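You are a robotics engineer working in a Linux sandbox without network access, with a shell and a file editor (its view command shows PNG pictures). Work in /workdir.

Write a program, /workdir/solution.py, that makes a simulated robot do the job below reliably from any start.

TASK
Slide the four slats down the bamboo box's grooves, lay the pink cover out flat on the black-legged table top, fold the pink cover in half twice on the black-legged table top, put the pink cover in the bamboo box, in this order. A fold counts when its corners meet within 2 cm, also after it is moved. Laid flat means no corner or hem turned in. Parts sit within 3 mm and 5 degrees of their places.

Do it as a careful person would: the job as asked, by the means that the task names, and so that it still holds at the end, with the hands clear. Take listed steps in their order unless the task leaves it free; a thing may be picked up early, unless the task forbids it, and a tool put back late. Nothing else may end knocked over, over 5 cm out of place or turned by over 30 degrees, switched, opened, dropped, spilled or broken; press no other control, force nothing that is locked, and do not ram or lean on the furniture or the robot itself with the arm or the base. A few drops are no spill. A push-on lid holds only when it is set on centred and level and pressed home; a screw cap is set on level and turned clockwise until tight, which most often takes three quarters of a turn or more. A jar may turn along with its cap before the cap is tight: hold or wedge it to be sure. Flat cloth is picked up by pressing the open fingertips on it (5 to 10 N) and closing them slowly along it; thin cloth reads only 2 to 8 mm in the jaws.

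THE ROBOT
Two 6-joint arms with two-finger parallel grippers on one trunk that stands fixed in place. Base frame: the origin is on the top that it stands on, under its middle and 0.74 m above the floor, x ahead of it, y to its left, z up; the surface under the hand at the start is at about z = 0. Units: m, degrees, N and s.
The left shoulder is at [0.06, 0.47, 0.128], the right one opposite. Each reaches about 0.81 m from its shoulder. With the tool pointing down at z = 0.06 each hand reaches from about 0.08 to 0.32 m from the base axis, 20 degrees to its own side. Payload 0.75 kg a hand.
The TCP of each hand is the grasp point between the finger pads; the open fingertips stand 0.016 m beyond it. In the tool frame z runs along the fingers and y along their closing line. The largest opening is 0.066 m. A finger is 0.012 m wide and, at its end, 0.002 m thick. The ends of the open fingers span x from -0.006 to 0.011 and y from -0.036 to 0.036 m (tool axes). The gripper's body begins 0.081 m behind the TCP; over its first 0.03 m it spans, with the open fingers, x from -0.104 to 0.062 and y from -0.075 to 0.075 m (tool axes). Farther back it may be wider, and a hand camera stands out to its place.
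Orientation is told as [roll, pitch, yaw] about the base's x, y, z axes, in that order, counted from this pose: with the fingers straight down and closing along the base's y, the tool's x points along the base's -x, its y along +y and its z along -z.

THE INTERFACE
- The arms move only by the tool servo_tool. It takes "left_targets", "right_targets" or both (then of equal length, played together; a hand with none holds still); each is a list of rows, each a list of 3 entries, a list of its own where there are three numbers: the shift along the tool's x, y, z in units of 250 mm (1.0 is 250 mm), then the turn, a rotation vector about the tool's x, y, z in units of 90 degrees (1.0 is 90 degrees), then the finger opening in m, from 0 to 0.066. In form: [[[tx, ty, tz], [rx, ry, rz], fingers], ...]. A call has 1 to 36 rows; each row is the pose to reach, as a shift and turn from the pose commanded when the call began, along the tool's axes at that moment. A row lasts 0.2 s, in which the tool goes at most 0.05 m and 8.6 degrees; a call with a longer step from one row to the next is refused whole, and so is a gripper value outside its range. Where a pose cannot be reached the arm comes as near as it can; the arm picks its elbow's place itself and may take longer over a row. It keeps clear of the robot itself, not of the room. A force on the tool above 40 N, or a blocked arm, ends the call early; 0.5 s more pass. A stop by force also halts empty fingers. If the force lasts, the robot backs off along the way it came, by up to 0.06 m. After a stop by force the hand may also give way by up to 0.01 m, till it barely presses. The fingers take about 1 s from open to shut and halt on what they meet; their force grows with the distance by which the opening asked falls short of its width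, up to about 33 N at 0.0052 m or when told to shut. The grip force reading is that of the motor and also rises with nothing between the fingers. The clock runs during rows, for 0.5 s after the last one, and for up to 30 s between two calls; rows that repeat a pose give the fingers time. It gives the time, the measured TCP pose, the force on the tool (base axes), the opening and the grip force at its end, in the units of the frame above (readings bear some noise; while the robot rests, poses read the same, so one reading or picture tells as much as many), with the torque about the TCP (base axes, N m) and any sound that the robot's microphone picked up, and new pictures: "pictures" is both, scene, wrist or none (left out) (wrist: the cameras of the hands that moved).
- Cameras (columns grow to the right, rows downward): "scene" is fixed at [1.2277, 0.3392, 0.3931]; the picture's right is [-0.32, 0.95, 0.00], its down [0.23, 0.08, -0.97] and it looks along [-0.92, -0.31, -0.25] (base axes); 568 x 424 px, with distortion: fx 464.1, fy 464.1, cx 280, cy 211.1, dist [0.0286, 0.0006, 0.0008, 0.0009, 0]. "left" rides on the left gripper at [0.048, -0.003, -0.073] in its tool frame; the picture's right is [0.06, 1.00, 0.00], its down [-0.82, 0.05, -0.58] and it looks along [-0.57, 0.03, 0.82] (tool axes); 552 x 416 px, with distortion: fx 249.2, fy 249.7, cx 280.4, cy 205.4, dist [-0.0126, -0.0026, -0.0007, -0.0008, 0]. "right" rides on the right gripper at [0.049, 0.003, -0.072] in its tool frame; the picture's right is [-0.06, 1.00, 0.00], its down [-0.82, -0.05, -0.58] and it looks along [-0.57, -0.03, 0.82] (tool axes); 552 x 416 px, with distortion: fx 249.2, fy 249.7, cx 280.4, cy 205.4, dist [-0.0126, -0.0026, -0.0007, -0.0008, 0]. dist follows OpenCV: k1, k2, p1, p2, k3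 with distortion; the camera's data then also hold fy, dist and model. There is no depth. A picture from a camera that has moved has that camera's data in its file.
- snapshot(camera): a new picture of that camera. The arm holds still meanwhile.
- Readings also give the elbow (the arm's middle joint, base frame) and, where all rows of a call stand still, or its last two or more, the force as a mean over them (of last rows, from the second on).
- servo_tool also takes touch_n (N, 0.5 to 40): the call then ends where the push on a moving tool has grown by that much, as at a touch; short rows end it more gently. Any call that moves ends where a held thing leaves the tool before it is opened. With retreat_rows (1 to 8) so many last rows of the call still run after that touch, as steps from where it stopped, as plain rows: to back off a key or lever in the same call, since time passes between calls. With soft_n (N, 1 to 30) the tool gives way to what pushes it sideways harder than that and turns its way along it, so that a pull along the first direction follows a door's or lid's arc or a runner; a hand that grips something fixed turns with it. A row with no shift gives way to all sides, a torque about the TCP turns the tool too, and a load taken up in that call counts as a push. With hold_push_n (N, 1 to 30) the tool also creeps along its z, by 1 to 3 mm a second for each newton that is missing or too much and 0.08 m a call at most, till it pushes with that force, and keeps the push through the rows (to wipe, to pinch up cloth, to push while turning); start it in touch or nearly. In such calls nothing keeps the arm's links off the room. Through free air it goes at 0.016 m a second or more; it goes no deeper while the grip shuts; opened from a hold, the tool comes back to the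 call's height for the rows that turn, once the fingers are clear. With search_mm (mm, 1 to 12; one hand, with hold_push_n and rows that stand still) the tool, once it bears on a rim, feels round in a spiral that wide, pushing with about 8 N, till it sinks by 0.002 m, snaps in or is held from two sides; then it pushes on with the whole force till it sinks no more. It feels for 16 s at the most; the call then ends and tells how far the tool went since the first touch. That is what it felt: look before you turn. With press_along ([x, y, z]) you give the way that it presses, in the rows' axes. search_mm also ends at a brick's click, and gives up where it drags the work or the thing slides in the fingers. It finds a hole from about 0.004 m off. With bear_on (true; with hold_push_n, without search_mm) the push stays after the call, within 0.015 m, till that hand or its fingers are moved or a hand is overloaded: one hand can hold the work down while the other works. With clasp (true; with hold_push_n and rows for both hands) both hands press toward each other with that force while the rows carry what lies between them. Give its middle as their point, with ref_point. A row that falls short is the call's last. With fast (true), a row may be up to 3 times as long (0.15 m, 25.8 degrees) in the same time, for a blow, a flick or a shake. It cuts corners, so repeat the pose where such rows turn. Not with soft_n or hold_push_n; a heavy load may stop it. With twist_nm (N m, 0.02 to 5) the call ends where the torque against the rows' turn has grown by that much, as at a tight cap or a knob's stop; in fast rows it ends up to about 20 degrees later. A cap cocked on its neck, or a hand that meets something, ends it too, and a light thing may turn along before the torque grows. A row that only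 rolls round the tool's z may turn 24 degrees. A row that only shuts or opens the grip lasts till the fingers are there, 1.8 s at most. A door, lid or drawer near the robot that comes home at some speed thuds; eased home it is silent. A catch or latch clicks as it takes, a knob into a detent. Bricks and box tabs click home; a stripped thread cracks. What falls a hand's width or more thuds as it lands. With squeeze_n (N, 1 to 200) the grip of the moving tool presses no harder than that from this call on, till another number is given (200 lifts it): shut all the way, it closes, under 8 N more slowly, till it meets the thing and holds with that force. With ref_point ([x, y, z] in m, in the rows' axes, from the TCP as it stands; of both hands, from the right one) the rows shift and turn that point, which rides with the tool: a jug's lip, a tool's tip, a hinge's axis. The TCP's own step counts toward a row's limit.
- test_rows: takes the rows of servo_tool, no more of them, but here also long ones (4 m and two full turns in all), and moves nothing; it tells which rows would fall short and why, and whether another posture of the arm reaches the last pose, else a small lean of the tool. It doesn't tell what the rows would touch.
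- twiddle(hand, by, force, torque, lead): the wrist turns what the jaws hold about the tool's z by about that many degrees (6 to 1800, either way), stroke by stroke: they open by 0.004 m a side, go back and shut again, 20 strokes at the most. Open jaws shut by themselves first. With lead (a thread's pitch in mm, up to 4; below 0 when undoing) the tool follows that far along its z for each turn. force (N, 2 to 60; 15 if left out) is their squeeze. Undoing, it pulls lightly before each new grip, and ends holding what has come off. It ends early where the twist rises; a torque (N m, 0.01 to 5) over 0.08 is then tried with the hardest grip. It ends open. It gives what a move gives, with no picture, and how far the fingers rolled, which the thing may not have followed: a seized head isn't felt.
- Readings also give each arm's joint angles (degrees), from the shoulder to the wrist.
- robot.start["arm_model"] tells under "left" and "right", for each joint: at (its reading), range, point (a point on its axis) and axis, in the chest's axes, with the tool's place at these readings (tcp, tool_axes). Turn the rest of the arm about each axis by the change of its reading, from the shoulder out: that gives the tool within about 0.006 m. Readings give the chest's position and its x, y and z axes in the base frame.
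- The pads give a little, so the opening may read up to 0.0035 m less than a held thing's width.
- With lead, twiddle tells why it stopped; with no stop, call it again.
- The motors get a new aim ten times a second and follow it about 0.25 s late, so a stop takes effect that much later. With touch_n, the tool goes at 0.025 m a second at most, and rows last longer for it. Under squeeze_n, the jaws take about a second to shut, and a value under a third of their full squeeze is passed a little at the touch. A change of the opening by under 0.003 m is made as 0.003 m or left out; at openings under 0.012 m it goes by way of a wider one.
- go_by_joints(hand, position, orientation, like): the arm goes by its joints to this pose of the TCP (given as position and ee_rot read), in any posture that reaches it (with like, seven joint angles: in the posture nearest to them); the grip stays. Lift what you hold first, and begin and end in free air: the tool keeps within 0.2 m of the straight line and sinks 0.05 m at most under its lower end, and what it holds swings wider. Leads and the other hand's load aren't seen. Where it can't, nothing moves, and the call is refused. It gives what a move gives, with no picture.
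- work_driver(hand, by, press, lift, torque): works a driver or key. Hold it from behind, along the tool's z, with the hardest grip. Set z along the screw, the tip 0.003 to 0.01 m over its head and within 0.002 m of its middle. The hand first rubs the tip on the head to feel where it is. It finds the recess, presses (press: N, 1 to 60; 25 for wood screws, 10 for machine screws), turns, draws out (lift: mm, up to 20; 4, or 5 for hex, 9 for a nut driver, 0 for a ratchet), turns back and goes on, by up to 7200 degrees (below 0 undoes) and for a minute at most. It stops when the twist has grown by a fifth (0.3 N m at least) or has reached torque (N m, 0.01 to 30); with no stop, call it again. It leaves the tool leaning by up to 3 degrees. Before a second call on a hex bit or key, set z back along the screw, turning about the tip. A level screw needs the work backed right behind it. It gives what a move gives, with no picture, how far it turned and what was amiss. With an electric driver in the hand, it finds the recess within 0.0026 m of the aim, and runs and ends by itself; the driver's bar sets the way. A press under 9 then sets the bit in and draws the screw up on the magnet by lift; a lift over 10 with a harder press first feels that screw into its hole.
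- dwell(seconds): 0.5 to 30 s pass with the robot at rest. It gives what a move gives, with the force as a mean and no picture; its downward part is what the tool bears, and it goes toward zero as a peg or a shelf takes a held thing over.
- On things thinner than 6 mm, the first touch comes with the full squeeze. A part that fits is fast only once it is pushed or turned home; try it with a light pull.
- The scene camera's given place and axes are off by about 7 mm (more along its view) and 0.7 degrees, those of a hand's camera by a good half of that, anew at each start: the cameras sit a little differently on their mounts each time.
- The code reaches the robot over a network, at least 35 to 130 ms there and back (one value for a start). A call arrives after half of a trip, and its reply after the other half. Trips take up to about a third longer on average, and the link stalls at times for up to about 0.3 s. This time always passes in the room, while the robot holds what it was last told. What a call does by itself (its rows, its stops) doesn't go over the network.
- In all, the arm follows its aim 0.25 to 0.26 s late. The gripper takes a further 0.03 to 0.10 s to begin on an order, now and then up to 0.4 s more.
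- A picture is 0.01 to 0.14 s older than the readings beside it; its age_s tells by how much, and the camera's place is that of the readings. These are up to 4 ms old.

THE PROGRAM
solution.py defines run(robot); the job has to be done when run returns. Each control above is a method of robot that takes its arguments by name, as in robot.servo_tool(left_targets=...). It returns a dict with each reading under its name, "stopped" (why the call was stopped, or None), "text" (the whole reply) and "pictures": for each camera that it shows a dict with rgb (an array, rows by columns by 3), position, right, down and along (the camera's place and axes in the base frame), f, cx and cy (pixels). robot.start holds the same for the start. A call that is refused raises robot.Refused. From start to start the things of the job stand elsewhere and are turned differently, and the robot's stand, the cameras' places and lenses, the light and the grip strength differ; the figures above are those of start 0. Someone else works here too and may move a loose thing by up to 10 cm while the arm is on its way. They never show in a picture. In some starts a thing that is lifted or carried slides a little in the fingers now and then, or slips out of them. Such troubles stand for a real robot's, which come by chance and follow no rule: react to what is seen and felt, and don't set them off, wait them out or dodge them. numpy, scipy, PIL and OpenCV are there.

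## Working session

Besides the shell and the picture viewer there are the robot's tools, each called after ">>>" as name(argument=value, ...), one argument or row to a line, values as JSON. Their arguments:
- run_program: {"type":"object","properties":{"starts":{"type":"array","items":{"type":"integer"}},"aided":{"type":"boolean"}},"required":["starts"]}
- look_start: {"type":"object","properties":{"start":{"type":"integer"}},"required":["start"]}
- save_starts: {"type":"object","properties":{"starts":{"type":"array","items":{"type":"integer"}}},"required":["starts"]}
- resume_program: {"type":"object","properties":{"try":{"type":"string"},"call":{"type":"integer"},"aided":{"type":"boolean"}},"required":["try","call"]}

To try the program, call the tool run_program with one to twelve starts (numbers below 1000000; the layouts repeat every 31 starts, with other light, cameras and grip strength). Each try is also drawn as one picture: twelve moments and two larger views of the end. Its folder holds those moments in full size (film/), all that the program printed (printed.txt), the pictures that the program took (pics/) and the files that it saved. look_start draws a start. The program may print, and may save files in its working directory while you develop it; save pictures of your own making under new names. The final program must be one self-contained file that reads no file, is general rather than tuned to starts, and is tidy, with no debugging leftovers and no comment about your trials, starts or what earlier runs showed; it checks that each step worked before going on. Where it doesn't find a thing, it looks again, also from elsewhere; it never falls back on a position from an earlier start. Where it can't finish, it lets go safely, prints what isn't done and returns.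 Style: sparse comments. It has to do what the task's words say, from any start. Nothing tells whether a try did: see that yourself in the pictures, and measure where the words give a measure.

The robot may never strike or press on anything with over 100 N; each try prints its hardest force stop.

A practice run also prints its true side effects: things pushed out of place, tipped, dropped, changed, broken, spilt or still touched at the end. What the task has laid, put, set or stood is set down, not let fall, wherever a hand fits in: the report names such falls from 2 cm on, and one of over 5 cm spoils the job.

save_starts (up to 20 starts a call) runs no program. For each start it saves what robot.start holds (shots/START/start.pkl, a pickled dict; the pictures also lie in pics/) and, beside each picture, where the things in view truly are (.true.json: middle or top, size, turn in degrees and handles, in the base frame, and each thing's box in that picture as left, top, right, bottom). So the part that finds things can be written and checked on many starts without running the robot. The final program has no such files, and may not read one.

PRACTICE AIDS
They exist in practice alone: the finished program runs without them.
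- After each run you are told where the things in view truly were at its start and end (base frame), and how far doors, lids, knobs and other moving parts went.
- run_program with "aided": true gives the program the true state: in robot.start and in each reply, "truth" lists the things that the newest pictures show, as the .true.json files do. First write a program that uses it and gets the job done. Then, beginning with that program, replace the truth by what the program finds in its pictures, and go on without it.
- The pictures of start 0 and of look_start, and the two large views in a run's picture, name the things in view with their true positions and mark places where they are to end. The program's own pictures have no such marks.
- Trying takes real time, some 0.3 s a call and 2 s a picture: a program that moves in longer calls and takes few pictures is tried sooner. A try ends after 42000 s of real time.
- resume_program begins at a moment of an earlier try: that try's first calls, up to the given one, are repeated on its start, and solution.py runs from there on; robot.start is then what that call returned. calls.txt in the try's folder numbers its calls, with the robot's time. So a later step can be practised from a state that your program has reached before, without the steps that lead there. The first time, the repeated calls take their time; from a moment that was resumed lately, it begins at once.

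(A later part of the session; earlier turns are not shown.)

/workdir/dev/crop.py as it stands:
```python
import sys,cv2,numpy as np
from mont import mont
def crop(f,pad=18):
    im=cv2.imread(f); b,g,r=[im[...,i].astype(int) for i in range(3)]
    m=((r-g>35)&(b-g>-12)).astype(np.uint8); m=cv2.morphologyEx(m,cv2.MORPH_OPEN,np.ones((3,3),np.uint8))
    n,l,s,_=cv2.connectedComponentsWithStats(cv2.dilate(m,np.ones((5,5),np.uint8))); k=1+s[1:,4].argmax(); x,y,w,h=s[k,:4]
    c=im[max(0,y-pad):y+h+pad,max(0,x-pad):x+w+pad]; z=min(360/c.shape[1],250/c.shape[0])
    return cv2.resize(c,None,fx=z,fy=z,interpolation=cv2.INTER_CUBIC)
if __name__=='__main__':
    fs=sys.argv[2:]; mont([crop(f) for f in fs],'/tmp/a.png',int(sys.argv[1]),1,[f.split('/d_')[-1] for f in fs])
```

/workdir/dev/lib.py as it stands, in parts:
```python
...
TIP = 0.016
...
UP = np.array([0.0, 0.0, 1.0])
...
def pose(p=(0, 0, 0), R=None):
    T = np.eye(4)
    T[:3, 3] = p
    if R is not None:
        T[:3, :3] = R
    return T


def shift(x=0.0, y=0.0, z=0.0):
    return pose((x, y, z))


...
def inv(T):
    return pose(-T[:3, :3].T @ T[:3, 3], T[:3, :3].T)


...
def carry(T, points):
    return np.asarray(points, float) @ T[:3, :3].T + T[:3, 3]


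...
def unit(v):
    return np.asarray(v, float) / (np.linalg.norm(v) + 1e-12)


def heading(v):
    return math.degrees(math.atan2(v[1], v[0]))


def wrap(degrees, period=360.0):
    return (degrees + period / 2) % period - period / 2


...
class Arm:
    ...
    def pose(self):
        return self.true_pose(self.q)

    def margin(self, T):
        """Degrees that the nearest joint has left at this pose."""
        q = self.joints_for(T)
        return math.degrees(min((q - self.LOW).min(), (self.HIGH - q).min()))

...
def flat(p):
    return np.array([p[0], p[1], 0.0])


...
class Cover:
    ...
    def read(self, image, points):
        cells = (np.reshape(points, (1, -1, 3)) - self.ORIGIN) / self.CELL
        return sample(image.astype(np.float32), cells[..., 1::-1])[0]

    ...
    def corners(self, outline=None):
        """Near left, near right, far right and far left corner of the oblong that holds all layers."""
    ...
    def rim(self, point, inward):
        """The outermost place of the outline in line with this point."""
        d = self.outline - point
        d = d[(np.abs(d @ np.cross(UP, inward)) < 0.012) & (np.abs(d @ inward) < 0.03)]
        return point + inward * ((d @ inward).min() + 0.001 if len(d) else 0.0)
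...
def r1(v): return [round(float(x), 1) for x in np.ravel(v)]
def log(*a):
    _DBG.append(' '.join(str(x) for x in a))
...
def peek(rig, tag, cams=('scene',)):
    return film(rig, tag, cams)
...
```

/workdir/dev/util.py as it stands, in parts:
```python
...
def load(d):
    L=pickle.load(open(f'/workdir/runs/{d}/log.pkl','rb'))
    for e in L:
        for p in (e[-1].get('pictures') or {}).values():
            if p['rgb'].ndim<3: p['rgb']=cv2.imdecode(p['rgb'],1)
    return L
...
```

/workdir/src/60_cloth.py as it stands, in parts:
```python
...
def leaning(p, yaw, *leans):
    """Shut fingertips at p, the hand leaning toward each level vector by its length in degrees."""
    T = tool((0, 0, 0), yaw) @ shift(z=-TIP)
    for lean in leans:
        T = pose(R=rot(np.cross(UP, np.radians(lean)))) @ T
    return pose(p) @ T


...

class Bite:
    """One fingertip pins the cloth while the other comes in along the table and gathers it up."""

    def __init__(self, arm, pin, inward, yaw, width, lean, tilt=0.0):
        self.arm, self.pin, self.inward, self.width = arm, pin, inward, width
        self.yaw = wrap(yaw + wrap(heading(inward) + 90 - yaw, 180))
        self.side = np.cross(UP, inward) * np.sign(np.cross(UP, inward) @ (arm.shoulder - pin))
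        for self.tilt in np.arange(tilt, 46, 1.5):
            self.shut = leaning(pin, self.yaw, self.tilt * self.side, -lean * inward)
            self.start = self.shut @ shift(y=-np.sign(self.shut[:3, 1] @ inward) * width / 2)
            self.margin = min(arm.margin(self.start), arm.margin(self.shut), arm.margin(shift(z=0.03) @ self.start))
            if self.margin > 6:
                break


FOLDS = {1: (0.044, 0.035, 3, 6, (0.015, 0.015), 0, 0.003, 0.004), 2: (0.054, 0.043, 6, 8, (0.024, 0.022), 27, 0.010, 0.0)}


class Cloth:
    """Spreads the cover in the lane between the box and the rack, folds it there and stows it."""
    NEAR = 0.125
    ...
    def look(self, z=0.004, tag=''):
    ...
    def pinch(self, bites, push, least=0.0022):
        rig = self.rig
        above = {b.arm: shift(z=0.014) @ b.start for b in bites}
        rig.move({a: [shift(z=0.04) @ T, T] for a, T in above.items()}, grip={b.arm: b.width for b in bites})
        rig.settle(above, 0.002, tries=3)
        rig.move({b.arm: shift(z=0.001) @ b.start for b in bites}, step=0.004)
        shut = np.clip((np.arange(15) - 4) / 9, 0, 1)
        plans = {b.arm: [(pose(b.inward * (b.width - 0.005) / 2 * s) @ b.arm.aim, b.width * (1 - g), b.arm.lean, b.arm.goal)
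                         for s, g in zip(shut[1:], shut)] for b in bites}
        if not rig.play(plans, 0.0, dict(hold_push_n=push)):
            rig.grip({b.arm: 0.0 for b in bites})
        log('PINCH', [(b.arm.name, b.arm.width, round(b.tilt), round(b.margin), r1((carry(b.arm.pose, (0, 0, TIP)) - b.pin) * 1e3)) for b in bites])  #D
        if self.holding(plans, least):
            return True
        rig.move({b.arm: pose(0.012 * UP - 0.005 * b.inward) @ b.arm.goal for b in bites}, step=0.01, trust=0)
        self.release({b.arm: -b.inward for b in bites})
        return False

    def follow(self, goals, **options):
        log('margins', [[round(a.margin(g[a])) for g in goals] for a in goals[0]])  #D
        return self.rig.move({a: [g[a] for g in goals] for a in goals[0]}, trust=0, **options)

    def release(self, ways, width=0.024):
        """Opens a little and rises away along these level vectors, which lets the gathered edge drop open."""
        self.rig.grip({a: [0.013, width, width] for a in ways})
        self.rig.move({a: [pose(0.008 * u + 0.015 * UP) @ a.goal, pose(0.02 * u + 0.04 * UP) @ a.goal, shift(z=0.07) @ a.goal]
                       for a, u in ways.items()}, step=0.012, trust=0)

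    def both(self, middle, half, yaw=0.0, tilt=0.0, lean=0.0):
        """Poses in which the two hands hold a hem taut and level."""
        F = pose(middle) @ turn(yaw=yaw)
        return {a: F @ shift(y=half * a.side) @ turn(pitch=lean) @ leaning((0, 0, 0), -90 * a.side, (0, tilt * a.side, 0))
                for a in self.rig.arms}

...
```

```bash
cd /workdir && cat src/10_geom.py src/20_robot.py && cat exp/g2.py
```

```text
"""Builds the bamboo box from its four slats, then spreads, folds and stows the pink cover."""
import itertools
import math

import cv2
import numpy as np

OPEN = 0.066
TIP = 0.016
DOWN = np.diag([-1.0, 1.0, -1.0])
UP = np.array([0.0, 0.0, 1.0])


class Failed(Exception):
    pass


# ---------------------------------------------------------------- geometry

def rot(v):
    return cv2.Rodrigues(np.asarray(v, float))[0]


def rotvec(R):
    w = np.array([R[2, 1] - R[1, 2], R[0, 2] - R[2, 0], R[1, 0] - R[0, 1]]) / 2
    sin, cos = np.linalg.norm(w), (np.trace(R) - 1) / 2
    if sin > 1e-6:
        return w * math.atan2(sin, cos) / sin
    return w if cos > 0 else cv2.Rodrigues(np.ascontiguousarray(R))[0].ravel()


def pose(p=(0, 0, 0), R=None):
    T = np.eye(4)
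    T[:3, 3] = p
    if R is not None:
        T[:3, :3] = R
    return T


def shift(x=0.0, y=0.0, z=0.0):
    return pose((x, y, z))


def turn(roll=0.0, pitch=0.0, yaw=0.0):
    r, p, y = np.radians([roll, pitch, yaw])
    return pose(R=rot([0, 0, y]) @ rot([0, p, 0]) @ rot([r, 0, 0]))


def tool(p, yaw=0.0, pitch=0.0, roll=0.0):
    return pose(p, turn(roll, pitch, yaw)[:3, :3] @ DOWN)


def inv(T):
    return pose(-T[:3, :3].T @ T[:3, 3], T[:3, :3].T)


def nudge(v):
    return pose(v[:3], rot(v[3:]))


def gap(A, B):
    """The shift and turn from pose A to pose B, in A's axes."""
    D = inv(A) @ B
    return np.r_[D[:3, 3], rotvec(D[:3, :3])]


def carry(T, points):
    return np.asarray(points, float) @ T[:3, :3].T + T[:3, 3]


def skew(v):
    return np.array([[0, -v[2], v[1]], [v[2], 0, -v[0]], [-v[1], v[0], 0]])


def adjoint(T):
    R = T[:3, :3]
    return np.block([[R, skew(T[:3, 3]) @ R], [np.zeros((3, 3)), R]])


def spread(mm, degrees):
    return np.diag(np.r_[np.ones(3) * mm / 1000, np.radians(np.ones(3) * degrees)] ** 2)


def unit(v):
    return np.asarray(v, float) / (np.linalg.norm(v) + 1e-12)


def heading(v):
    return math.degrees(math.atan2(v[1], v[0]))


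def wrap(degrees, period=360.0):
    return (degrees + period / 2) % period - period / 2


def on_table(T):
    return shift(T[0, 3], T[1, 3]) @ turn(yaw=heading(T[:3, 0]))


# ---------------------------------------------------------------- arms

class Arm:
    """Kinematics of one arm, with its calibration and an estimate of the pose last commanded."""
    UPPER, FORE, HAND = np.array([0.06, 0.0, 0.3]), 0.3, 0.2
    LOW = np.radians([-172, -100, 20, -170, 8, -171])
    HIGH = np.radians([172, 68, 168, 170, 122, 171])

    def __init__(self, name, start):
        self.name = name
        self.shoulder = np.add(start['arm_model'][name]['point'][1], start['chest position'])
        self.side = math.copysign(1, self.shoulder[1])
        self.offsets, self.base, self.mount = np.zeros((3, 6))
        self.lean = np.zeros(6)
        self.update(start)
        self.opening = min(OPEN, self.width + 0.001)
        self.aim = self.command(self.q, self.lean)
        self.goal = self.pose
        self.lens = inv(self.read) @ camera_pose(start['pictures'][name])

    def update(self, reply):
        self.read = pose(reply[self.name + '_position'], turn(*reply[self.name + '_ee_rot'])[:3, :3] @ DOWN)
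        self.q = self.solve(self.read)
        self.width = reply[self.name + '_gripper_width']
        self.force = np.array(reply[self.name + '_wrist_force'])

    def chain(self, q):
        R1 = rot([0, 0, q[0]])
        R2 = R1 @ rot([0, q[1], 0])
        R3 = R1 @ rot([0, q[1] + q[2], 0])
        R4 = R3 @ rot([0, 0, q[3]])
        R5 = R4 @ rot([0, q[4], 0])
        elbow = self.shoulder + R2 @ self.UPPER
        wrist = elbow + self.FORE * R3[:, 2]
        T = pose(wrist + self.HAND * R5[:, 2], R5 @ rot([0, 0, q[5]]))
        axes = np.array([UP, R1[:, 1], R1[:, 1], R3[:, 2], R4[:, 1], R5[:, 2]])
        points = np.array([self.shoulder, self.shoulder, elbow, wrist, wrist, wrist])
        return T, np.vstack([np.cross(axes, T[:3, 3] - points).T, axes.T])

    def solve(self, T):
        w = T[:3, 3] - self.HAND * T[:3, 2] - self.shoulder
        a, b, d = np.linalg.norm(self.UPPER), self.FORE, np.linalg.norm(w)
        swing, line = math.atan2(w[1], w[0]), math.atan2(math.hypot(w[0], w[1]), w[2])
        upper = line - math.acos(np.clip((a * a + d * d - b * b) / (2 * a * d), -1, 1))
        fore = line + math.acos(np.clip((b * b + d * d - a * a) / (2 * b * d), -1, 1))
        lift = upper - math.atan2(self.UPPER[0], self.UPPER[2])
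        W = (rot([0, 0, swing]) @ rot([0, fore, 0])).T @ T[:3, :3]
        return np.array([swing, lift, fore - lift, math.atan2(W[1, 2], W[0, 2]),
                         math.acos(np.clip(W[2, 2], -1, 1)), math.atan2(W[2, 1], -W[2, 0])])

    @property
    def stand(self):
        return pose(self.shoulder) @ nudge(self.base) @ pose(-self.shoulder)

    def true_pose(self, q):
        return self.stand @ self.chain(q + self.offsets)[0]

    def joints_for(self, T):
        return self.solve(inv(self.stand) @ T) - self.offsets

    @property
    def pose(self):
        return self.true_pose(self.q)

    def margin(self, T):
        """Degrees that the nearest joint has left at this pose."""
        q = self.joints_for(T)
        return math.degrees(min((q - self.LOW).min(), (self.HIGH - q).min()))

    def command(self, q, lean):
        """The pose to command so that the soft, sticky joints come to rest at q."""
        reach = -self.chain(q)[1][2, 1]
        sag, play = [0, -3.0 * reach, 0, 0, 0, 0], np.array([0.17, 0.45 + 1.1 * abs(reach), 0.5, 0.2, 0.26, 0.23])
        return self.chain(q + np.radians(sag + play * lean))[0]

    def between(self, A, B):
        """Poses from A to B as a function of 0..1, rolling the way that the last joint allows."""
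        axis = np.cross(A[:3, 2], B[:3, 2])
        swing = unit(axis) * math.atan2(np.linalg.norm(axis), A[:3, 2] @ B[:3, 2])
        rest = (rot(swing) @ A[:3, :3]).T @ B[:3, :3]
        roll = math.atan2(rest[1, 0], rest[0, 0])

        def at(s, roll):
            return pose(A[:3, 3] + s * (B[:3, 3] - A[:3, 3]), rot(s * swing) @ A[:3, :3] @ rot([0, 0, s * roll]))

        last = [self.joints_for(at(s, roll))[5] for s in np.linspace(0, 1, 9)]
        if np.abs(np.diff(last)).max() > math.pi:
            roll -= 2 * math.pi * round((np.unwrap(last)[-1] - last[-1]) / (2 * math.pi))
        return (lambda s: at(s, roll)), math.degrees(math.hypot(np.linalg.norm(swing), roll))


class Rig:
    """Moves both arms along paths given as true poses, and takes pictures."""

    def __init__(self, robot):
        self.robot = robot
        self.left, self.right = Arm('left', robot.start), Arm('right', robot.start)
        self.arms = [self.left, self.right]
        self.stopped = None

    def other(self, arm):
        return self.right if arm is self.left else self.left

    def move(self, paths, grip=None, step=0.035, spin=7.0, hold=0, trust=0.5, slack=1.0, **options):
        """paths: arm -> pose or poses. trust: how far the readings correct the aim. slack: share of friction made up."""
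        paths = {a: (p if isinstance(p, list) else [p]) for a, p in paths.items()}
        tracks = {a: [] for a in paths}
        for i in range(max(map(len, paths.values()))):
            legs, count = {}, 1
            for a, path in paths.items():
                A, B = (tracks[a][-1] if i else a.goal), path[min(i, len(path) - 1)]
                legs[a], angle = a.between(A, B)
                count = max(count, math.ceil(np.linalg.norm(B[:3, 3] - A[:3, 3]) / step), math.ceil(angle / spin))
            for a in paths:
                tracks[a] += [legs[a](k / count) for k in range(1, count + 1)]
        plans = {}
        for a, track in tracks.items():
            q, lean, plans[a] = a.q, a.lean, []
            openings = grip.get(a) if isinstance(grip, dict) else grip
            openings = np.atleast_1d(a.opening if openings is None else openings)
            for k in range(max(len(track) + hold, len(openings))):
                T = track[min(k, len(track) - 1)]
                new = a.joints_for(T)
                lean = np.clip(lean + (new - q) / np.radians(0.06), -1, 1)
                q = new
                plans[a].append((a.command(q, slack * lean), openings[min(k, len(openings) - 1)], lean, T))
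        return self.play(plans, trust, options)

    def play(self, plans, trust, options):
        rows = {a: [] for a in plans}
        for k in range(max(map(len, plans.values()))):
            now = {a: plan[min(k, len(plan) - 1)] for a, plan in plans.items()}
            before = {a: rows[a][-1][0] if k else a.aim for a in plans}
            steps = {a: gap(before[a], now[a][0]) for a in plans}
            count = max(math.ceil(max(np.linalg.norm(v[:3]) / 0.049, np.linalg.norm(v[3:]) / 0.147, 1))
                        for v in steps.values())
            for a in plans:
                rows[a] += [(before[a] @ nudge(steps[a] * j / count), *now[a][1:]) for j in range(1, count + 1)]
        total = len(next(iter(rows.values())))
        size = 1
        first = 0
        while first < total:
            size = min(36, total - first)
            for a in plans:
                turned = np.cumsum([np.linalg.norm(gap(p[0], r[0])[3:]) for p, r in
                                    zip([(a.aim,)] + rows[a][first:], rows[a][first:first + size])])
                size = min(size, int((turned < 2.8).sum()))
            targets = {}
            for a in plans:
                moves = [(gap(a.aim, r[0]), r[1]) for r in rows[a][first:first + size]]
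                targets[a.name + '_targets'] = [[(v[:3] / 0.25).tolist(), (v[3:] / (math.pi / 2)).tolist(),
                                                 float(np.clip(g, 0, OPEN))] for v, g in moves]
            reply = self.robot.servo_tool(**targets, **options)
            first += size
            self.stopped = reply['stopped'] or ('out of reach' if 'out of reach' in reply['text'] else None)
            for a in self.arms:
                a.update(reply)
            for a in plans:
                a.aim, a.opening, a.lean, a.goal = rows[a][first - 1]
                if self.stopped or 'hold_push_n' in options:
                    a.lean, a.goal = np.zeros(6), a.pose
                    a.aim = a.command(a.q, a.lean)
                elif first == total:
                    a.aim = a.aim @ nudge(trust * gap(a.aim, a.command(a.q, a.lean)))
            log('  move', reply['time'], size, self.stopped, *[(a.name[0], r1(a.pose[:3, 3] * 1e3), r1((a.pose - a.goal)[:3, 3] * 1e3), r1(np.degrees(gap(a.goal, a.pose)[3:])), a.width, r1(a.force)) for a in plans])  #D
            if self.stopped:
                log('  STOP', [l for l in reply['text'].split('\n') if not l.startswith(('left_', 'right_', 'time', 'chest')) and 'allow a turn' not in l])  #D
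                return False
        return True

    def settle(self, goals, within=0.001, lever=0.1, tries=6):
        """Corrects in free air till each hand is this close to its goal."""
        for _ in range(tries):
            errors = {a: gap(T, a.pose) for a, T in goals.items()}
            far = {a: goals[a] for a, e in errors.items()
                   if max(np.linalg.norm(e[:3]), lever * np.linalg.norm(e[3:])) > within}
            if not far:
                return True
            for a in far:
                a.aim = a.command(a.q, 0.6 * a.lean)
            if not self.move(far, hold=1, trust=1.0, slack=0.6):
                return False
        return False

    def grip(self, openings, **options):
        plans = {a: [(a.aim, g, a.lean, a.goal) for g in np.atleast_1d(gs)] for a, gs in openings.items()}
        return self.play(plans, 0.0, options)

    def look(self, arm):
        return View(self.robot.snapshot(camera=arm.name)['pictures'][arm.name], arm)


def drag(self, cover, angle, goal, push=5, lead=0.04, back=0.05):
    rig = self.rig
    c = cover.corners(); m = c.mean(0)
    along = unit(c[0] + c[3] - c[1] - c[2]) if angle > 0 else unit(c[0] + c[1] - c[2] - c[3])
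    h0 = heading(along) - 90; h1 = 90 if angle > 0 else 0
    def at(s, z):
        F = pose(m + s * (goal - m)) @ turn(yaw=h0 + s * (h1 - h0))
        return {a: reaching(a, carry(F, (-a.side * lead * np.sign(angle), a.side * (SIDE / 2 - back), z)), heading(F[:3, 0]) - 90 * a.side) for a in rig.arms}
    self.follow([at(0, 0.06), at(0, 0.02)], grip=0.0)
    self.follow([at(0, 0.008)], step=0.004)
    self.follow([at(0, 0.008)] * 3 + [at(s, 0.008) for s in np.arange(1, 31) / 30], hold_push_n=push)
    log([(r1((a.pose - at(1, 0.008)[a])[:3, 3] * 1e3)) for a in rig.arms])
    peek(rig, 'dragged')
    rig.move({a: shift(z=0.06) @ a.goal for a in rig.arms}, step=0.015)

def go(rig, site, extra):
    self = Cloth(rig, site); self.lane = extra['lane']; log('START')
    for k in range(2):
        cover = self.look(0.009, 'fold1')
        drag(self, cover, 90, np.array([0.315, -0.035, 0]))
        cover = self.look(0.009, 'turned')
        drag(self, cover, -90, np.array([0.225, self.lane, 0]))
    cover = self.look(0.009, 'fold1')
```

```bash
cd /workdir && cat src/50_sight.py && cat dev/l.sh dev/tops.sh dev/hook.py && dev/l.sh runs/040_start44 | head -50; ls runs/040_start44
```

```text
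# ---------------------------------------------------------------- the cover in pictures

SIDE, HEM = 0.376, 0.011


def flat(p):
    return np.array([p[0], p[1], 0.0])


def tints(view):
    """Per pixel, how much bluer than the wood it is and how much paler than the cover's pink."""
    colour = np.log(view.image + 8)
    red, blue = colour[..., 0] - colour[..., 1], colour[..., 2] - colour[..., 1]
    lit = view.image[..., 0] > 0.45 * np.median(view.image[..., 0][view.hidden < 0.5])
    clear = lit & (view.hidden < 0.5)
    wood = clear & (np.abs(blue - np.percentile(blue[clear], 25)) < 0.06)
    blue = (blue - np.median(blue[wood])) * lit
    pink = clear & (blue > 0.14) & (red > np.median(red[wood]) + 0.02)
    pale = (np.median(red[pink]) if pink.sum() > 200 else 1.0) - red
    return np.dstack([blue, pale]).astype(np.float32)


def largest(mask, weights):
    """The connected part of a mask that holds the most weight, with its holes filled."""
    count, labels = cv2.connectedComponents(mask.astype(np.uint8), connectivity=4)
    best = np.bincount(labels.ravel(), (weights * mask).ravel(), count).argmax()
    contours, _ = cv2.findContours(((labels == best) & (mask > 0)).astype(np.uint8), cv2.RETR_EXTERNAL, cv2.CHAIN_APPROX_NONE)
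    return cv2.drawContours(np.zeros(mask.shape, np.uint8), contours, -1, 1, -1)


class Cover:
    """The cover from above, pieced together from several views as if it lay at height z."""
    CELL, STEP, ORIGIN, SIZE = 0.00125, 0.0025, np.array([-0.05, -0.62, 0.0]), (600, 880)

    def __init__(self, views, z):
        self.z, cells = z, np.dstack([*np.indices(self.SIZE), np.zeros(self.SIZE)])
        points = self.ORIGIN + self.CELL * cells + z * UP
        nearest, tint = np.full(self.SIZE, np.inf), np.zeros((*self.SIZE, 2), np.float32)
        for view in views:
            uv, distance = view.pixels(points), np.linalg.norm(points - view.T[:3, 3], axis=2)
            better = view.inside(uv) & (sample(view.hidden, uv) < 0.01) & (distance < nearest)
            nearest[better], tint[better] = distance[better], sample(tints(view), uv)[better]
        cloth = tint[..., 0] > 0.12
        self.pink = cv2.morphologyEx((cloth & (tint[..., 1] < 0.11)).astype(np.uint8), cv2.MORPH_OPEN, disc(2))
        self.white = (cloth & (tint[..., 1] >= 0.11)).astype(np.uint8)
        cloth = cv2.morphologyEx(cloth * cv2.dilate(self.pink, disc(24)), cv2.MORPH_OPEN, disc(1))
        self.mask = largest(cv2.morphologyEx(cloth, cv2.MORPH_CLOSE, disc(2)), self.pink)
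        self.area = self.mask.sum() * self.CELL ** 2
        self.found = (self.mask & self.pink).sum() * self.CELL ** 2 > 0.004
        if self.found:
            self.outline = self.trace(self.mask)
            self.middle = self.ORIGIN + self.CELL * cells[self.mask > 0].mean(0)
            self.inward = np.cross(UP, np.roll(self.outline, -4, 0) - np.roll(self.outline, 4, 0))
            self.inward /= np.linalg.norm(self.inward, axis=1, keepdims=True) + 1e-9
            self.hem = sum(self.read(self.white, self.outline + k * self.inward) for k in (0.003, 0.005, 0.007, 0.009)) > 1.5
            self.unseen = self.read(np.isinf(nearest), self.outline - 0.005 * self.inward) > 0.5

    def read(self, image, points):
        cells = (np.reshape(points, (1, -1, 3)) - self.ORIGIN) / self.CELL
        return sample(image.astype(np.float32), cells[..., 1::-1])[0]

    def trace(self, mask):
        """Evenly spaced points round a mask, counterclockwise."""
        contour = max(cv2.findContours(mask, cv2.RETR_EXTERNAL, cv2.CHAIN_APPROX_NONE)[0], key=len)[:, 0, ::-1]
        P = self.ORIGIN + self.CELL * np.c_[contour, np.zeros(len(contour))]
        P = sum(np.roll(P, k, 0) for k in range(-2, 3)) / 5
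        P = P[::int(np.sign(np.cross(P, np.roll(P, -1, 0))[:, 2].sum()))]
        s = np.r_[0, np.cumsum(np.linalg.norm(np.diff(P, axis=0), axis=1))]
        return np.column_stack([np.interp(np.arange(0, s[-1], self.STEP), s, p) for p in P.T])

    def run(self, start, first, last):
        """Indices of the outline from first to last metres past a start."""
        return (start + np.arange(round(min(first, last) / self.STEP), round(max(first, last) / self.STEP) + 1)) % len(self.outline)

    def tips(self):
        """The outline's convex bends, as index -> degrees."""
        P = self.outline
        before, after = P - np.roll(P, 10, 0), np.roll(P, -10, 0) - P
        bend = np.degrees(np.arctan2(np.cross(before, after)[:, 2], (before * after).sum(1)))
        return {i: bend[i] for i in np.flatnonzero(bend > 45) if bend[self.run(i, -0.03, 0.03)].argmax() == 12}

    def line(self, indices):
        """A point on this piece of the outline and its inward normal."""
        P = self.outline[indices]
        along = np.linalg.svd(P - P.mean(0))[2][0]
        return P.mean(0), np.cross(UP, along * np.sign(along @ (P[-1] - P[0])))

    def corners(self, outline=None):
        """Near left, near right, far right and far left corner of the oblong that holds all layers."""
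        P = self.outline if outline is None else outline
        yaw = wrap(cv2.minAreaRect(1000 * self.outline[:, :2].astype(np.float32))[2], 90)
        corners = []
        for k in range(4):
            F = turn(yaw=yaw + 90 * k + 90)
            local = carry(inv(F), P)
            near = local[np.linalg.norm(local - local[local.sum(1).argmax()], axis=1) < 0.045]
            corners.append(carry(F, np.percentile(near, 90, axis=0)))
        return np.array(corners)

    def face(self):
        """The corners of the top layer's pink, inside its hem."""
        return self.corners(self.trace(largest(self.pink, self.mask)))

    def rim(self, point, inward):
        """The outermost place of the outline in line with this point."""
        d = self.outline - point
        d = d[(np.abs(d @ np.cross(UP, inward)) < 0.012) & (np.abs(d @ inward) < 0.03)]
        return point + inward * ((d @ inward).min() + 0.001 if len(d) else 0.0)
#!/bin/bash
cd /workdir; r=${1:-$(ls runs | tail -1)}; echo $r
sed -n '/^ROOM\|^START/,$p' runs/$r/dbg.txt | grep -v '^  snap\|^  move\|^margins\|^MARK\|^  cand\|^  File\|^    ' | sed 's/np.float64//g; s/, /,/g' | cut -c1-200
#!/bin/bash
# tops.sh COLS SCALE RUNGLOB patterns...
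cd /workdir; c=$1; s=$2; g=$3; shift; shift; shift
python3 - $c $s $(for r in runs/$g; do for p in "$@"; do ls $r/d_*$p*.png 2>/dev/null; done | sort -u; done) <<'P'
import sys; sys.path.insert(0,'dev'); from mont import mont
fs=sys.argv[3:]; mont(fs,'/tmp/a.png',int(sys.argv[1]),float(sys.argv[2]),[f.split('start')[1].split('/')[0]+' '+f.split('/d_')[1][4:-4].replace('top_','') for f in fs])
P
import pickle as _pk, time as _tm
_LOG = []; _DBG = []
def r1(v): return [round(float(x), 1) for x in np.ravel(v)]
def log(*a):
    _DBG.append(' '.join(str(x) for x in a))
def show(name, im):
    cv2.imwrite(f'd_{len(_LOG):03d}_{name}.png', im)
def draw(fit, k=1):
    v = fit.view
    im = cv2.resize(v.rgb[..., ::-1], None, fx=k, fy=k, interpolation=cv2.INTER_CUBIC)
    ok = fit.shape.visible(carry(inv(fit.T), v.T[:3, 3]))
    for u in v.pixels(carry(fit.T, fit.shape.P[ok])): cv2.circle(im, tuple(int(round(x)) for x in (u + .5) * k - .5), 0 if k < 3 else 1, (255, 255, 0), -1)
    return im
def truth(name):
    for kind, kw, rep in _LOG[::-1]:
        t = [x for x in rep.get('truth', []) if x['name'] == name and 'top' not in x]
        if t or rep.get('pictures'): return t
    return []
class _Rec:
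    def __init__(s, robot):
        s.r = robot; s.start = robot.start; s.Refused = robot.Refused; _LOG.append(('start', {}, dict(robot.start)))
    def __getattr__(s, n):
        def f(**kw):
            rep = getattr(s.r, n)(**kw); _LOG.append((n, kw, dict(rep)))
            if n == 'snapshot': log('  snap', len(_LOG) - 1, kw['camera'])
            return rep
        return f
_run = run
def run(robot):
    t0 = _tm.time()
    try: _run(_Rec(robot))
    except Exception:
        import traceback; log(traceback.format_exc()); print(traceback.format_exc()[-120:])
    finally:
        log('real time', round(_tm.time() - t0), 'cpu', round(_tm.process_time()))
        open('dbg.txt', 'w').write('\n'.join(_DBG) + '\n')
        for n, kw, rep in _LOG:
            if rep.get('pictures'): rep['pictures'] = {c: dict(p, rgb=cv2.imencode('.png', np.asarray(p['rgb']))[1]) for c, p in rep['pictures'].items()}
        _pk.dump(_LOG, open('log.pkl', 'wb'))
_MARKS = {}
_BASE = globals().get('_BASE', 0)
def mark(name, rig, site, **extra):
    arms = {a.name: dict(a.__dict__) for a in rig.arms}
    _MARKS[name] = dict(call=_BASE + len(_LOG) - 1, arms=arms, places=dict(site.places), walls=list(site.walls), slots=list(site.slots),
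                        nearest={n: a.name for n, a in site.nearest.items()}, extra=extra)
    log('MARK', name, _MARKS[name]['call'])
    _pk.dump(_MARKS, open('marks.pkl', 'wb'))
def restore(robot, st):
    rig = Rig.__new__(Rig); rig.robot = robot; rig.stopped = None
    for n, d in st['arms'].items():
        a = Arm.__new__(Arm); a.__dict__.update(d); setattr(rig, n, a)
    rig.arms = [rig.left, rig.right]
    site = Site(rig); site.places = dict(st['places']); site.walls = list(st['walls']); site.slots = list(st['slots'])
    site.nearest = {n: getattr(rig, a) for n, a in st['nearest'].items()}
    return rig, site
def cloth_truth(tag=''):
    t = truth('pink cover')
    if t:
        log('TRUE', tag, (np.array(t[0]['own_corners']) * 1e3).round().astype(int).tolist(), t[0]['lies_open'], t[0]['top_z'], {k: v for k, v in t[0].items() if k not in ('name', 'centre', 'corners', 'own_corners', 'lies_open', 'top_z', 'box')})
        return np.array(t[0]['own_corners'])
def film(rig, tag, cams=('scene',)):
    for c in cams[::-1]:
        p = rig.robot.snapshot(camera=c)['pictures'][c]
        show(tag + '_' + c, np.asarray(p['rgb'])[..., 2::-1])
    return cloth_truth(tag)
def peek(rig, tag, cams=('scene',)):
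    return film(rig, tag, cams)
def top_view(cover, views, z=0.005, box=(0.06, 0.56, -0.31, 0.21), res=0.00125):
    X, Y = np.meshgrid(np.arange(box[0], box[1], res), np.arange(box[2], box[3], res), indexing='ij')
    G = np.stack([X, Y, 0 * X + z], -1); im = np.zeros(G.shape, np.uint8); near = np.full(X.shape, np.inf)
    for v in views:
        uv, d = v.pixels(G), np.linalg.norm(G - v.T[:3, 3], axis=2)
        ok = v.inside(uv) & (sample(v.hidden, uv) < 0.01) & (d < near)
        near[ok] = d[ok]; im[ok] = sample(v.rgb, uv)[ok][:, ::-1]
    px = lambda p: (int(round((p[1] - box[2]) / res)), int(round((p[0] - box[0]) / res)))
    for p, h in zip(cover.outline[::2], cover.hem[::2]): cv2.circle(im, px(p), 0, (0, 160, 0) if h else (0, 0, 255), -1)
    return im, px
def seen(tag, cover, views, cloth):
    im, px = top_view(cover, views, cover.z)
    t = cloth_truth(tag)
    log('SEEN', tag, len(views), (cover.corners()[:, :2] * 1e3).round().astype(int).tolist(), (cover.face()[:, :2] * 1e3).round().astype(int).tolist())
    if t is not None:
        for p in t: cv2.circle(im, px(p), 3, (255, 0, 0), 1)
    show('top_' + tag, im[::-1, ::-1].copy())
    mark(tag, cloth.rig, cloth.site, lane=cloth.lane)
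runs/040_start44
calls.txt
d_004_top_fold1.png
d_008_dragged_scene.png
d_012_top_turned.png
d_016_dragged_scene.png
d_020_top_fold1.png
d_024_dragged_scene.png
d_028_top_turned.png
d_032_dragged_scene.png
d_036_top_fold1.png
dbg.txt
film
film.png
log.pkl
marks.pkl
pics
printed.txt
solution.pysed: can't read runs/runs/040_start44/dbg.txt: No such file or directory
```

```bash
cd /workdir && dev/l.sh 040_start44 | head -50; dev/tops.sh 5 0.7 040_start44 top_
```

```text
040_start44
START
TRUE fold1 [[142,142,10],[142,-235,3],[149,-230,13],[143,142,16]] 0.52 0.018 {}
SEEN fold1 2 [[134,148],[140,-234],[329,-230],[325,152]] [[149,134],[157,-216],[328,-216],[324,137]]
[[0.3,-3.3,-1.3],[3.0,0.4,-0.9]]
TRUE dragged [[129,-129,9],[505,-139,3],[501,-130,14],[130,-129,15]] 0.51 0.018 {}
TRUE turned [[130,-130,9],[507,-137,3],[503,-128,14],[131,-129,16]] 0.51 0.018 {}
SEEN turned 2 [[130,62],[125,-132],[504,-135],[514,62]] [[143,62],[139,-113],[492,-108],[501,61]]
[[-1.1,-2.6,-1.4],[4.9,1.2,-1.9]]
TRUE dragged [[131,126,10],[142,-235,3],[149,-228,15],[133,125,16]] 0.5 0.019 {}
TRUE fold1 [[132,127,10],[137,-234,3],[143,-228,12],[134,126,16]] 0.5 0.019 {}
SEEN fold1 2 [[124,134],[137,-235],[325,-233],[315,146]] [[140,120],[153,-216],[325,-220],[315,131]]
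[[-0.7,-3.5,-1.3],[3.3,0.6,-1.0]]
TRUE dragged [[132,-130,11],[507,-136,3],[502,-129,12],[134,-127,16]] 0.5 0.018 {}
TRUE turned [[133,-130,11],[507,-136,3],[502,-129,12],[134,-127,16]] 0.5 0.018 {}
SEEN turned 2 [[128,61],[127,-132],[504,-134],[515,60]] [[141,61],[142,-112],[490,-108],[502,60]]
[[-0.9,-2.7,-1.8],[3.5,1.6,-2.0]]
TRUE dragged [[134,127,11],[142,-233,3],[147,-224,14],[136,126,16]] 0.49 0.02 {}
TRUE fold1 [[135,128,11],[137,-233,3],[142,-225,11],[137,127,16]] 0.5 0.019 {}
SEEN fold1 2 [[128,135],[137,-233],[325,-235],[318,145]] [[144,119],[153,-215],[326,-221],[318,130]]
real time 188 cpu 2
```

View /tmp/a.png

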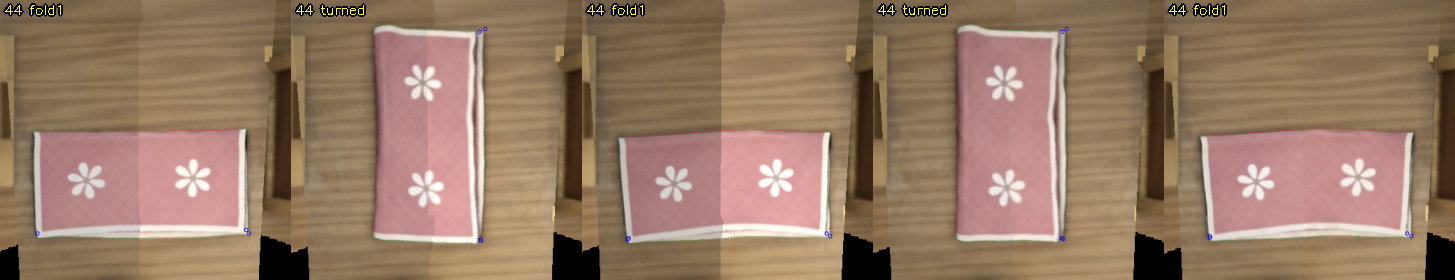

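```bash
cd /workdir && cat dev/resume.py dev/build.sh dev/c.sh dev/fs.py && cat src/35_survey.py && grep MARK runs/040_start44/dbg.txt
```

```text
"""resume.py RUN MARK exp.py : builds solution.py that restores the mark and calls go(rig, site, extra) of exp.py"""
import sys,pickle,base64,subprocess
run,m,exp=sys.argv[1:4]
st=pickle.load(open(f'/workdir/runs/{run}/marks.pkl','rb'))[m]
open('/tmp/extra.py','w').write(open(exp).read()+f'''
import pickle as _p, base64 as _b
_ST = _p.loads(_b.b64decode({base64.b64encode(pickle.dumps(st))!r}))
_BASE = {st['call']}
def run(robot):
    rig, site = restore(robot, _ST)
    go(rig, site, _ST['extra'])
''')
subprocess.run(['/workdir/dev/build.sh','/tmp/extra.py']); print('try',run,'call',st['call'])
#!/bin/bash
# build.sh [final | extra.py]
cd /workdir
if [ "$1" = final ]; then cat src/*.py | grep -v '#D$' > solution.py
else cat src/*.py $1 dev/hook.py > solution.py; fi
python3 -m py_compile solution.py; cat src/*.py dev/hook.py > dev/lib.py
#!/bin/bash
# c.sh COLS patterns: newest run's short log + cloth crops
cd /workdir; r=${RUN:-$(ls runs | tail -1)}; echo $r
grep -v '^  snap\|^  move' runs/$r/dbg.txt | cut -c1-200
c=$1; shift
python3 dev/crop.py $c $(for p in "$@"; do ls runs/$r/d_*$p*.png; done | sort -u)
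"""fs.py RUNPREFIX: per start, fold offsets by truth (layers ordered bottom..top)"""
import sys,glob,re,ast,numpy as np,itertools
def rows(f):
    for l in open(f):
        l=l.replace('np.float64','')
        if l.startswith('TRUE'):
            m=re.match(r'TRUE (\S+) (\[\[.*\]\]) (\S+)',l); yield m[1],np.array(ast.literal_eval(m[2])),float(m[3])
        elif l.startswith('PINCH'): yield 'P',[round(x[1]*1e3,1) for x in ast.literal_eval(l[6:])],0
for d in sorted(glob.glob(f'/workdir/runs/{sys.argv[1]}*'),key=lambda d:(d.split('/')[-1][:3],int(d.split('start')[1]))):
    out=[]; o=None; last=None
    for tag,c,op in rows(d+'/dbg.txt'):
        if tag=='P': out.append('p'+'/'.join(map(str,c))); continue
        if tag.startswith('flat'):
            m=c.mean(0); o=np.argsort([(np.degrees(np.arctan2(*(p-m)[1::-1]))-90)%360 for p in c])
            if op>0.5 or tag!='flat0': out.append(f'F{op}@{c[o[0],0]},{c[o[0],1]}')
        elif o is None: continue
        elif tag=='fold1': c=c[o]; out.append('| 1: L%d,%d R%d,%d'%(*(c[3]-c[0])[:2],*(c[2]-c[1])[:2]))
        elif tag=='turned': c=c[o]; out.append('| t: n%d,%d f%d,%d'%(*(c[3]-c[0])[:2],*(c[2]-c[1])[:2]))
        elif tag in('fold2','end','pat','fixed'):
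            c=c[o][[0,3,2,1]]; e=c[1:]-c[0]; sp=max(np.linalg.norm((a-b)[:2]) for a,b in itertools.combinations(c,2))
            out.append(f'| {tag[0] if tag!="fold2" else 2}: '+' '.join('%d,%d'%tuple(x[:2]) for x in e)+f' z{e[2,2]} [{sp:.0f}]')
    print(d.split('/')[-1].replace('start',''),' '.join(out))
# ---------------------------------------------------------------- finding the box and the rack

def vantage(target, yaw, pitch, distance, roll=0.0):
    """The pose from which a hand's camera has the target just clear of the fingertips."""
    T = tool((0, 0, 0), yaw, pitch, roll)
    return pose(target - carry(T, np.array([0.048, 0, -0.073]) + distance * np.array([-0.375, 0, 0.927]))) @ T


class Site:
    """Where the box and the rack stand and what they hold."""
    PERIOD = {'box': 90, 'rack': 180}

    def __init__(self, rig):
        self.rig = rig
        self.places, self.nearest, self.fits = {}, {}, []
        self.walls, self.slots = [], [0, 1, 2, 3]

    def shape(self, name):
        return box_shape(self.walls) if name == 'box' else rack_shape(self.slots)

    def rest(self, arm):
        return tool((0.3, 0.38 * arm.side, 0.24))

    def find(self):
        rig = self.rig
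        for x, y, yaw in ((0.32, 0.3, 0), (0.32, 0.2, 20), (0.32, 0.35, -30), (0.45, 0.33, 0), (0.25, 0.45, 0), (0.22, 0.2, 40)):
            rig.move({a: vantage((x, y * a.side, 0), yaw * a.side, 12, 0.36) for a in rig.arms}, grip=OPEN, hold=2)
            for arm in rig.arms:
                if arm in self.nearest.values():
                    continue
                view = rig.look(arm)
                fits = {n: search(view, self.shape(n), p, 8, 4) for n, p in self.PERIOD.items() if n not in self.places}
                log('find', {n: (round(float(f.score), 2), f.count, len(f.shape.P)) for n, f in fits.items()})  #D
                name = max(fits, key=lambda n: fits[n].quality)
                if fits[name].score > 0.7 and fits[name].quality > 0.55:
                    self.places[name], self.nearest[name] = on_table(fits[name].T), arm
                    self.fits.append((name, fits[name]))
            if len(self.places) == 2:
                return calibrate(rig.arms, self.fits, self.places)
        raise Failed('the %s was not found' % ' and the '.join(n for n in self.PERIOD if n not in self.places))

    def lessons(self, arm, name):
        return sum(fit.view.arm is arm and key.startswith(name) for key, fit in self.fits)

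    def learn(self, arm, name, mm, degrees):
        """Adds one picture of a thing to the calibration."""
        view, T, shape = self.rig.look(arm), self.places[name], self.shape(name)
        known = self.lessons(arm, name) > 1
        fit = best_fit(view, shape, T, view.doubt(T, mm, degrees if known else 1.5 * degrees), tries=25)
        if fit.score < 0.6:
            found = search(view, shape, self.PERIOD[name], mm, degrees, heading(T[:3, 0]))
            if found.score > 0.7 and found.quality > 0.5:
                fit = found
                if np.linalg.norm(gap(T, fit.T)[:3]) > (0.025 if known else 0.06):
                    earlier = '%s %d' % (name, len(self.places))
                    self.fits = [(earlier if key == name else key, f) for key, f in self.fits]
                    self.places[earlier], self.places[name] = T, on_table(fit.T)
        e = gap(view.hand, T @ inv(fit.T) @ view.hand)  #D
        log('learn', arm.name, name, round(fit.score, 2), fit.count, r1(e[:3] * 1e3), np.round(np.degrees(e[3:]), 2))  #D
        if fit.score > (0.64 if known else 0.68) and fit.quality > 0.45:
            self.fits.append((name, fit))
            calibrate(self.rig.arms, self.fits, self.places)

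    def sight(self, arm, name):
        """Fits a thing in a new picture, following it if it has been moved."""
        view, T, shape = self.rig.look(arm), self.places[name], self.shape(name)
        fit = best_fit(view, shape, T, view.doubt(T, 2, 0.5) + spread((3, 3, 0), (0, 0, 1.2)), 0.72, 6)
        if fit.quality < 0.5:
            found = search(view, shape, self.PERIOD[name], 2, 0.6, heading(T[:3, 0]))
            log('search', name, round(fit.quality, 2), round(found.quality, 2), r1(gap(T, found.T)[:3] * 1e3))  #D
            if found.quality > max(0.45, fit.quality + 0.1):
                fit = found
        e = gap(self.places[name], fit.T)  #D
        log('sight', arm.name, name, round(fit.score, 2), fit.count, round(fit.quality, 2), r1(e[:3] * 1e3), np.round(np.degrees(e[3:]), 2))  #D
        show(name, draw(fit))  #D
        if fit.quality > 0.45:
            self.places[name] = on_table(fit.T)
        return fit

    def survey(self):
        """Views both things from many sides, which calibrates the arms against the table and each other."""
        rig = self.rig
        self.find()
        tour = ((0, 0, 0, 0.3), (25, 15, -15, 0.3), (70, 10, 0, 0.28), (90, 0, 15, 0.26), (20, 22, 22, 0.27),
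                (-60, 5, 0, 0.3), (-15, -15, -15, 0.26))
        for k, (yaw, pitch, roll, distance) in enumerate(2 * tour):
            goals = {arm: vantage(self.places[name][:3, 3], yaw * arm.side, pitch, distance, roll * arm.side)
                     for name, arm in self.nearest.items() if k < len(tour) or self.lessons(arm, name) < 6}
            goals = {a: T for a, T in goals.items() if a.margin(T) > 3}
            if goals:
                rig.move(goals, hold=2)
            for name, arm in self.nearest.items():
                if arm in goals:
                    self.learn(arm, name, 5, 2)
        rig.move({a: self.rest(a) for a in rig.arms})
        for name, other in self.nearest.items():
            arm = rig.other(other)
            for x, yaw, pitch in ((0.32, -90, -30), (0.22, -65, -25), (0.36, -110, -20), (0.28, -80, -35), (0.34, -100, -28)):
                if self.lessons(arm, name) < 3:
                    rig.move({arm: tool((x, 0.02 * arm.side, 0.22), yaw * arm.side, pitch)}, hold=2)
                    self.learn(arm, name, 14, 1.2)
            rig.move({arm: self.rest(arm)})
        for k, (name, fit) in enumerate(self.fits):
            again = Fit(fit.view, fit.shape, self.places[name], fit.view.doubt(self.places[name], 2, 0.5))
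            self.fits[k] = name, max(fit, again, key=lambda f: f.score)
        calibrate(rig.arms, self.fits, self.places)
        log('chi', [round(f.chi) for n, f in self.fits])  #D
        for a in rig.arms: log(a.name, r1(np.degrees(a.offsets)), r1(a.base[:3] * 1e3), np.round(np.degrees(a.base[3:]), 2), r1(a.mount[:3] * 1e3), np.round(np.degrees(a.mount[3:]), 2))  #D
        for n, T in self.places.items(): log(n, r1(T[:2, 3] * 1e3), round(heading(T[:3, 0]), 2))  #D


MARK fold1 294
MARK turned 302
MARK fold1 310
MARK turned 318
MARK fold1 326
```

```bash
cd /workdir && python3 - <<'E'
s=open('src/60_cloth.py').read()
old=s[s.index("class Bite:"):s.index("FOLDS = ")]
new='''class Bite:
    """One fingertip pins the cloth while the other, `drop` lower, comes in along the table and gathers it up."""

    def __init__(self, arm, pin, inward, yaw, width, drop, tilt=0.0, cap=22):
        self.arm, self.pin, self.inward, self.width, self.drop, self.cap = arm, pin, inward, width, drop, cap
        self.yaw = wrap(yaw + wrap(heading(inward) + 90 - yaw, 180))
        self.side = np.cross(UP, inward) * np.sign(np.cross(UP, inward) @ (arm.shoulder - pin))
        for self.tilt in np.arange(tilt, 46, 1.5):
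            self.start = self.at(width)
            self.margin = min(arm.margin(self.start), arm.margin(self.at(0.005)), arm.margin(shift(z=0.03) @ self.start))
            if self.margin > 6:
                break

    def at(self, width):
        lean = min(self.cap, math.degrees(math.atan2(self.drop, width)))
        T = leaning(self.pin, self.yaw, self.tilt * self.side, -lean * self.inward)
        return T @ shift(y=-np.sign(T[:3, 1] @ self.inward) * width / 2)


'''
s=s.replace(old,new)
s=s.replace('''        plans = {b.arm: [(pose(b.inward * (b.width - 0.005) / 2 * s) @ b.arm.aim, b.width * (1 - g), b.arm.lean, b.arm.goal)
''','''        plans = {b.arm: [(b.at(b.width + (0.005 - b.width) * s) @ inv(b.start) @ b.arm.aim, b.width * (1 - g), b.arm.lean, b.arm.goal)
''')
open('src/60_cloth.py','w').write(s)
E
cat > exp/g3.py <<'E'
def trial(self, width, depth, drop, cap, push, tilt=27, insets=(0.024, 0.022)):
    rig = self.rig
    cover = self.look(0.009, 'turned')
    c = cover.corners()
    far = unit(c[3] - c[2]); back = np.cross(UP, far)
    bites = [Bite(a, cover.rim(p - inset * a.side * far, back) + depth * back + 0.006 * UP, back, -90 * a.side, width, drop, tilt, cap)
             for a, p, inset in zip(rig.arms, (c[3], c[2]), insets)]
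    log('TRY', width, depth, drop, cap, push)
    if not self.pinch(bites, push): return
    start, half = flat(bites[0].pin + bites[1].pin) / 2, np.linalg.norm(bites[0].pin - bites[1].pin) / 2 + 0.001
    path = [self.both(start + s * back + z * UP, half, heading(-back), tilt, 0) for s, z in ((0, 0.03), (0.025, 0.07), (0.07, 0.125))]
    self.follow(path, step=0.025, hold=2)
    t = peek(rig, 'up', ('scene', 'right'))
    tip = carry(rig.right.pose, (0, 0, TIP))
    log('REL', [a.width for a in rig.arms], [r1((p - tip) * 1e3) for p in t if p[0] > 0.3])
    self.follow(path[1::-1] + [self.both(start + 0.018 * UP, half, heading(-back), tilt, 0)], step=0.02)
    self.release({a: -back for a in rig.arms}, 0.03)

def go(rig, site, extra):
    self = Cloth(rig, site); self.lane = extra['lane']; log('START')
    for v in ((0.054, 0.043, 0.006, 6, 8), (0.054, 0.043, 0.006, 22, 8), (0.066, 0.054, 0.006, 22, 8), (0.066, 0.054, 0.010, 25, 8), (0.044, 0.034, 0.008, 25, 8), (0.054, 0.043, 0.010, 25, 8)):
        trial(self, *v)
    self.look(0.009, 'turned')
E
python3 - <<'E'
import pickle
m=pickle.load(open('/workdir/runs/040_start44/marks.pkl','rb')); print({k:v['call'] for k,v in m.items()})
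E
python3 dev/resume.py 040_start44 turned exp/g3.py
```

```text
{'fold1': 326, 'turned': 318}
try 040_start44 call 318
```

>>> resume_program(
  try="040_start44",
  call=318,
  aided=true,
)

```text
start 44: the program ran to its end; ended at 806 s after 105 calls; force stops 0; side effects: none; picture: runs/041_start44/film.png
truly, at the start (base frame, m): side slat middle [0.368, 0.353, 0.034], turned -1.0 degrees; side slat middle [0.367, 0.303, 0.034], turned -1.0 degrees; side slat middle [0.367, 0.253, 0.034], turned -1.0 degrees; side slat middle [0.366, 0.203, 0.034], turned -1.0 degrees; pink cover middle [0.355, -0.059, 0.021], its own corners [[0.281, 0.054, 0.04], [0.318, -0.106, 0.003], [0.369, -0.193, 0.003], [0.449, 0.079, 0.01]], 32% lying open; bamboo box top [0.305, -0.4, 0.009], turned 0.0 degrees; slat insert middle [0.367, 0.278, 0.012], turned -91.0 degrees; bamboo box middle [0.305, -0.4, 0.031], turned -90.0 degrees; yellow t-shirt middle [0.594, -0.5, 0.035], its own corners (two of the hem, then the upper outer ends) [[0.513, -0.495, 0.002], [0.589, -0.477, 0.001], [0.61, -0.598, 0.001], [0.533, -0.427, 0.003]], the middle of its top edge [0.686, -0.552, 0.002], 17% lying open
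truly, at the end (base frame, m): side slat middle [0.321, -0.287, 0.035], turned 178.0 degrees; side slat middle [0.442, -0.416, 0.035], turned -92.0 degrees; side slat middle [0.191, -0.408, 0.035], turned -92.0 degrees; side slat middle [0.313, -0.537, 0.035], turned 178.0 degrees; pink cover middle [0.333, -0.04, 0.006], its own corners [[0.155, -0.14, 0.011], [0.522, -0.121, 0.003], [0.511, -0.122, 0.012], [0.154, -0.137, 0.016]], 50% lying open; black-legged table top top [0.29, -0.05, 0.0], turned -90.0 degrees; bamboo box top [0.316, -0.412, 0.009], turned -2.0 degrees; slat insert middle [0.367, 0.278, 0.012], turned -91.0 degrees; bamboo box middle [0.316, -0.412, 0.031], turned -92.0 degrees
```

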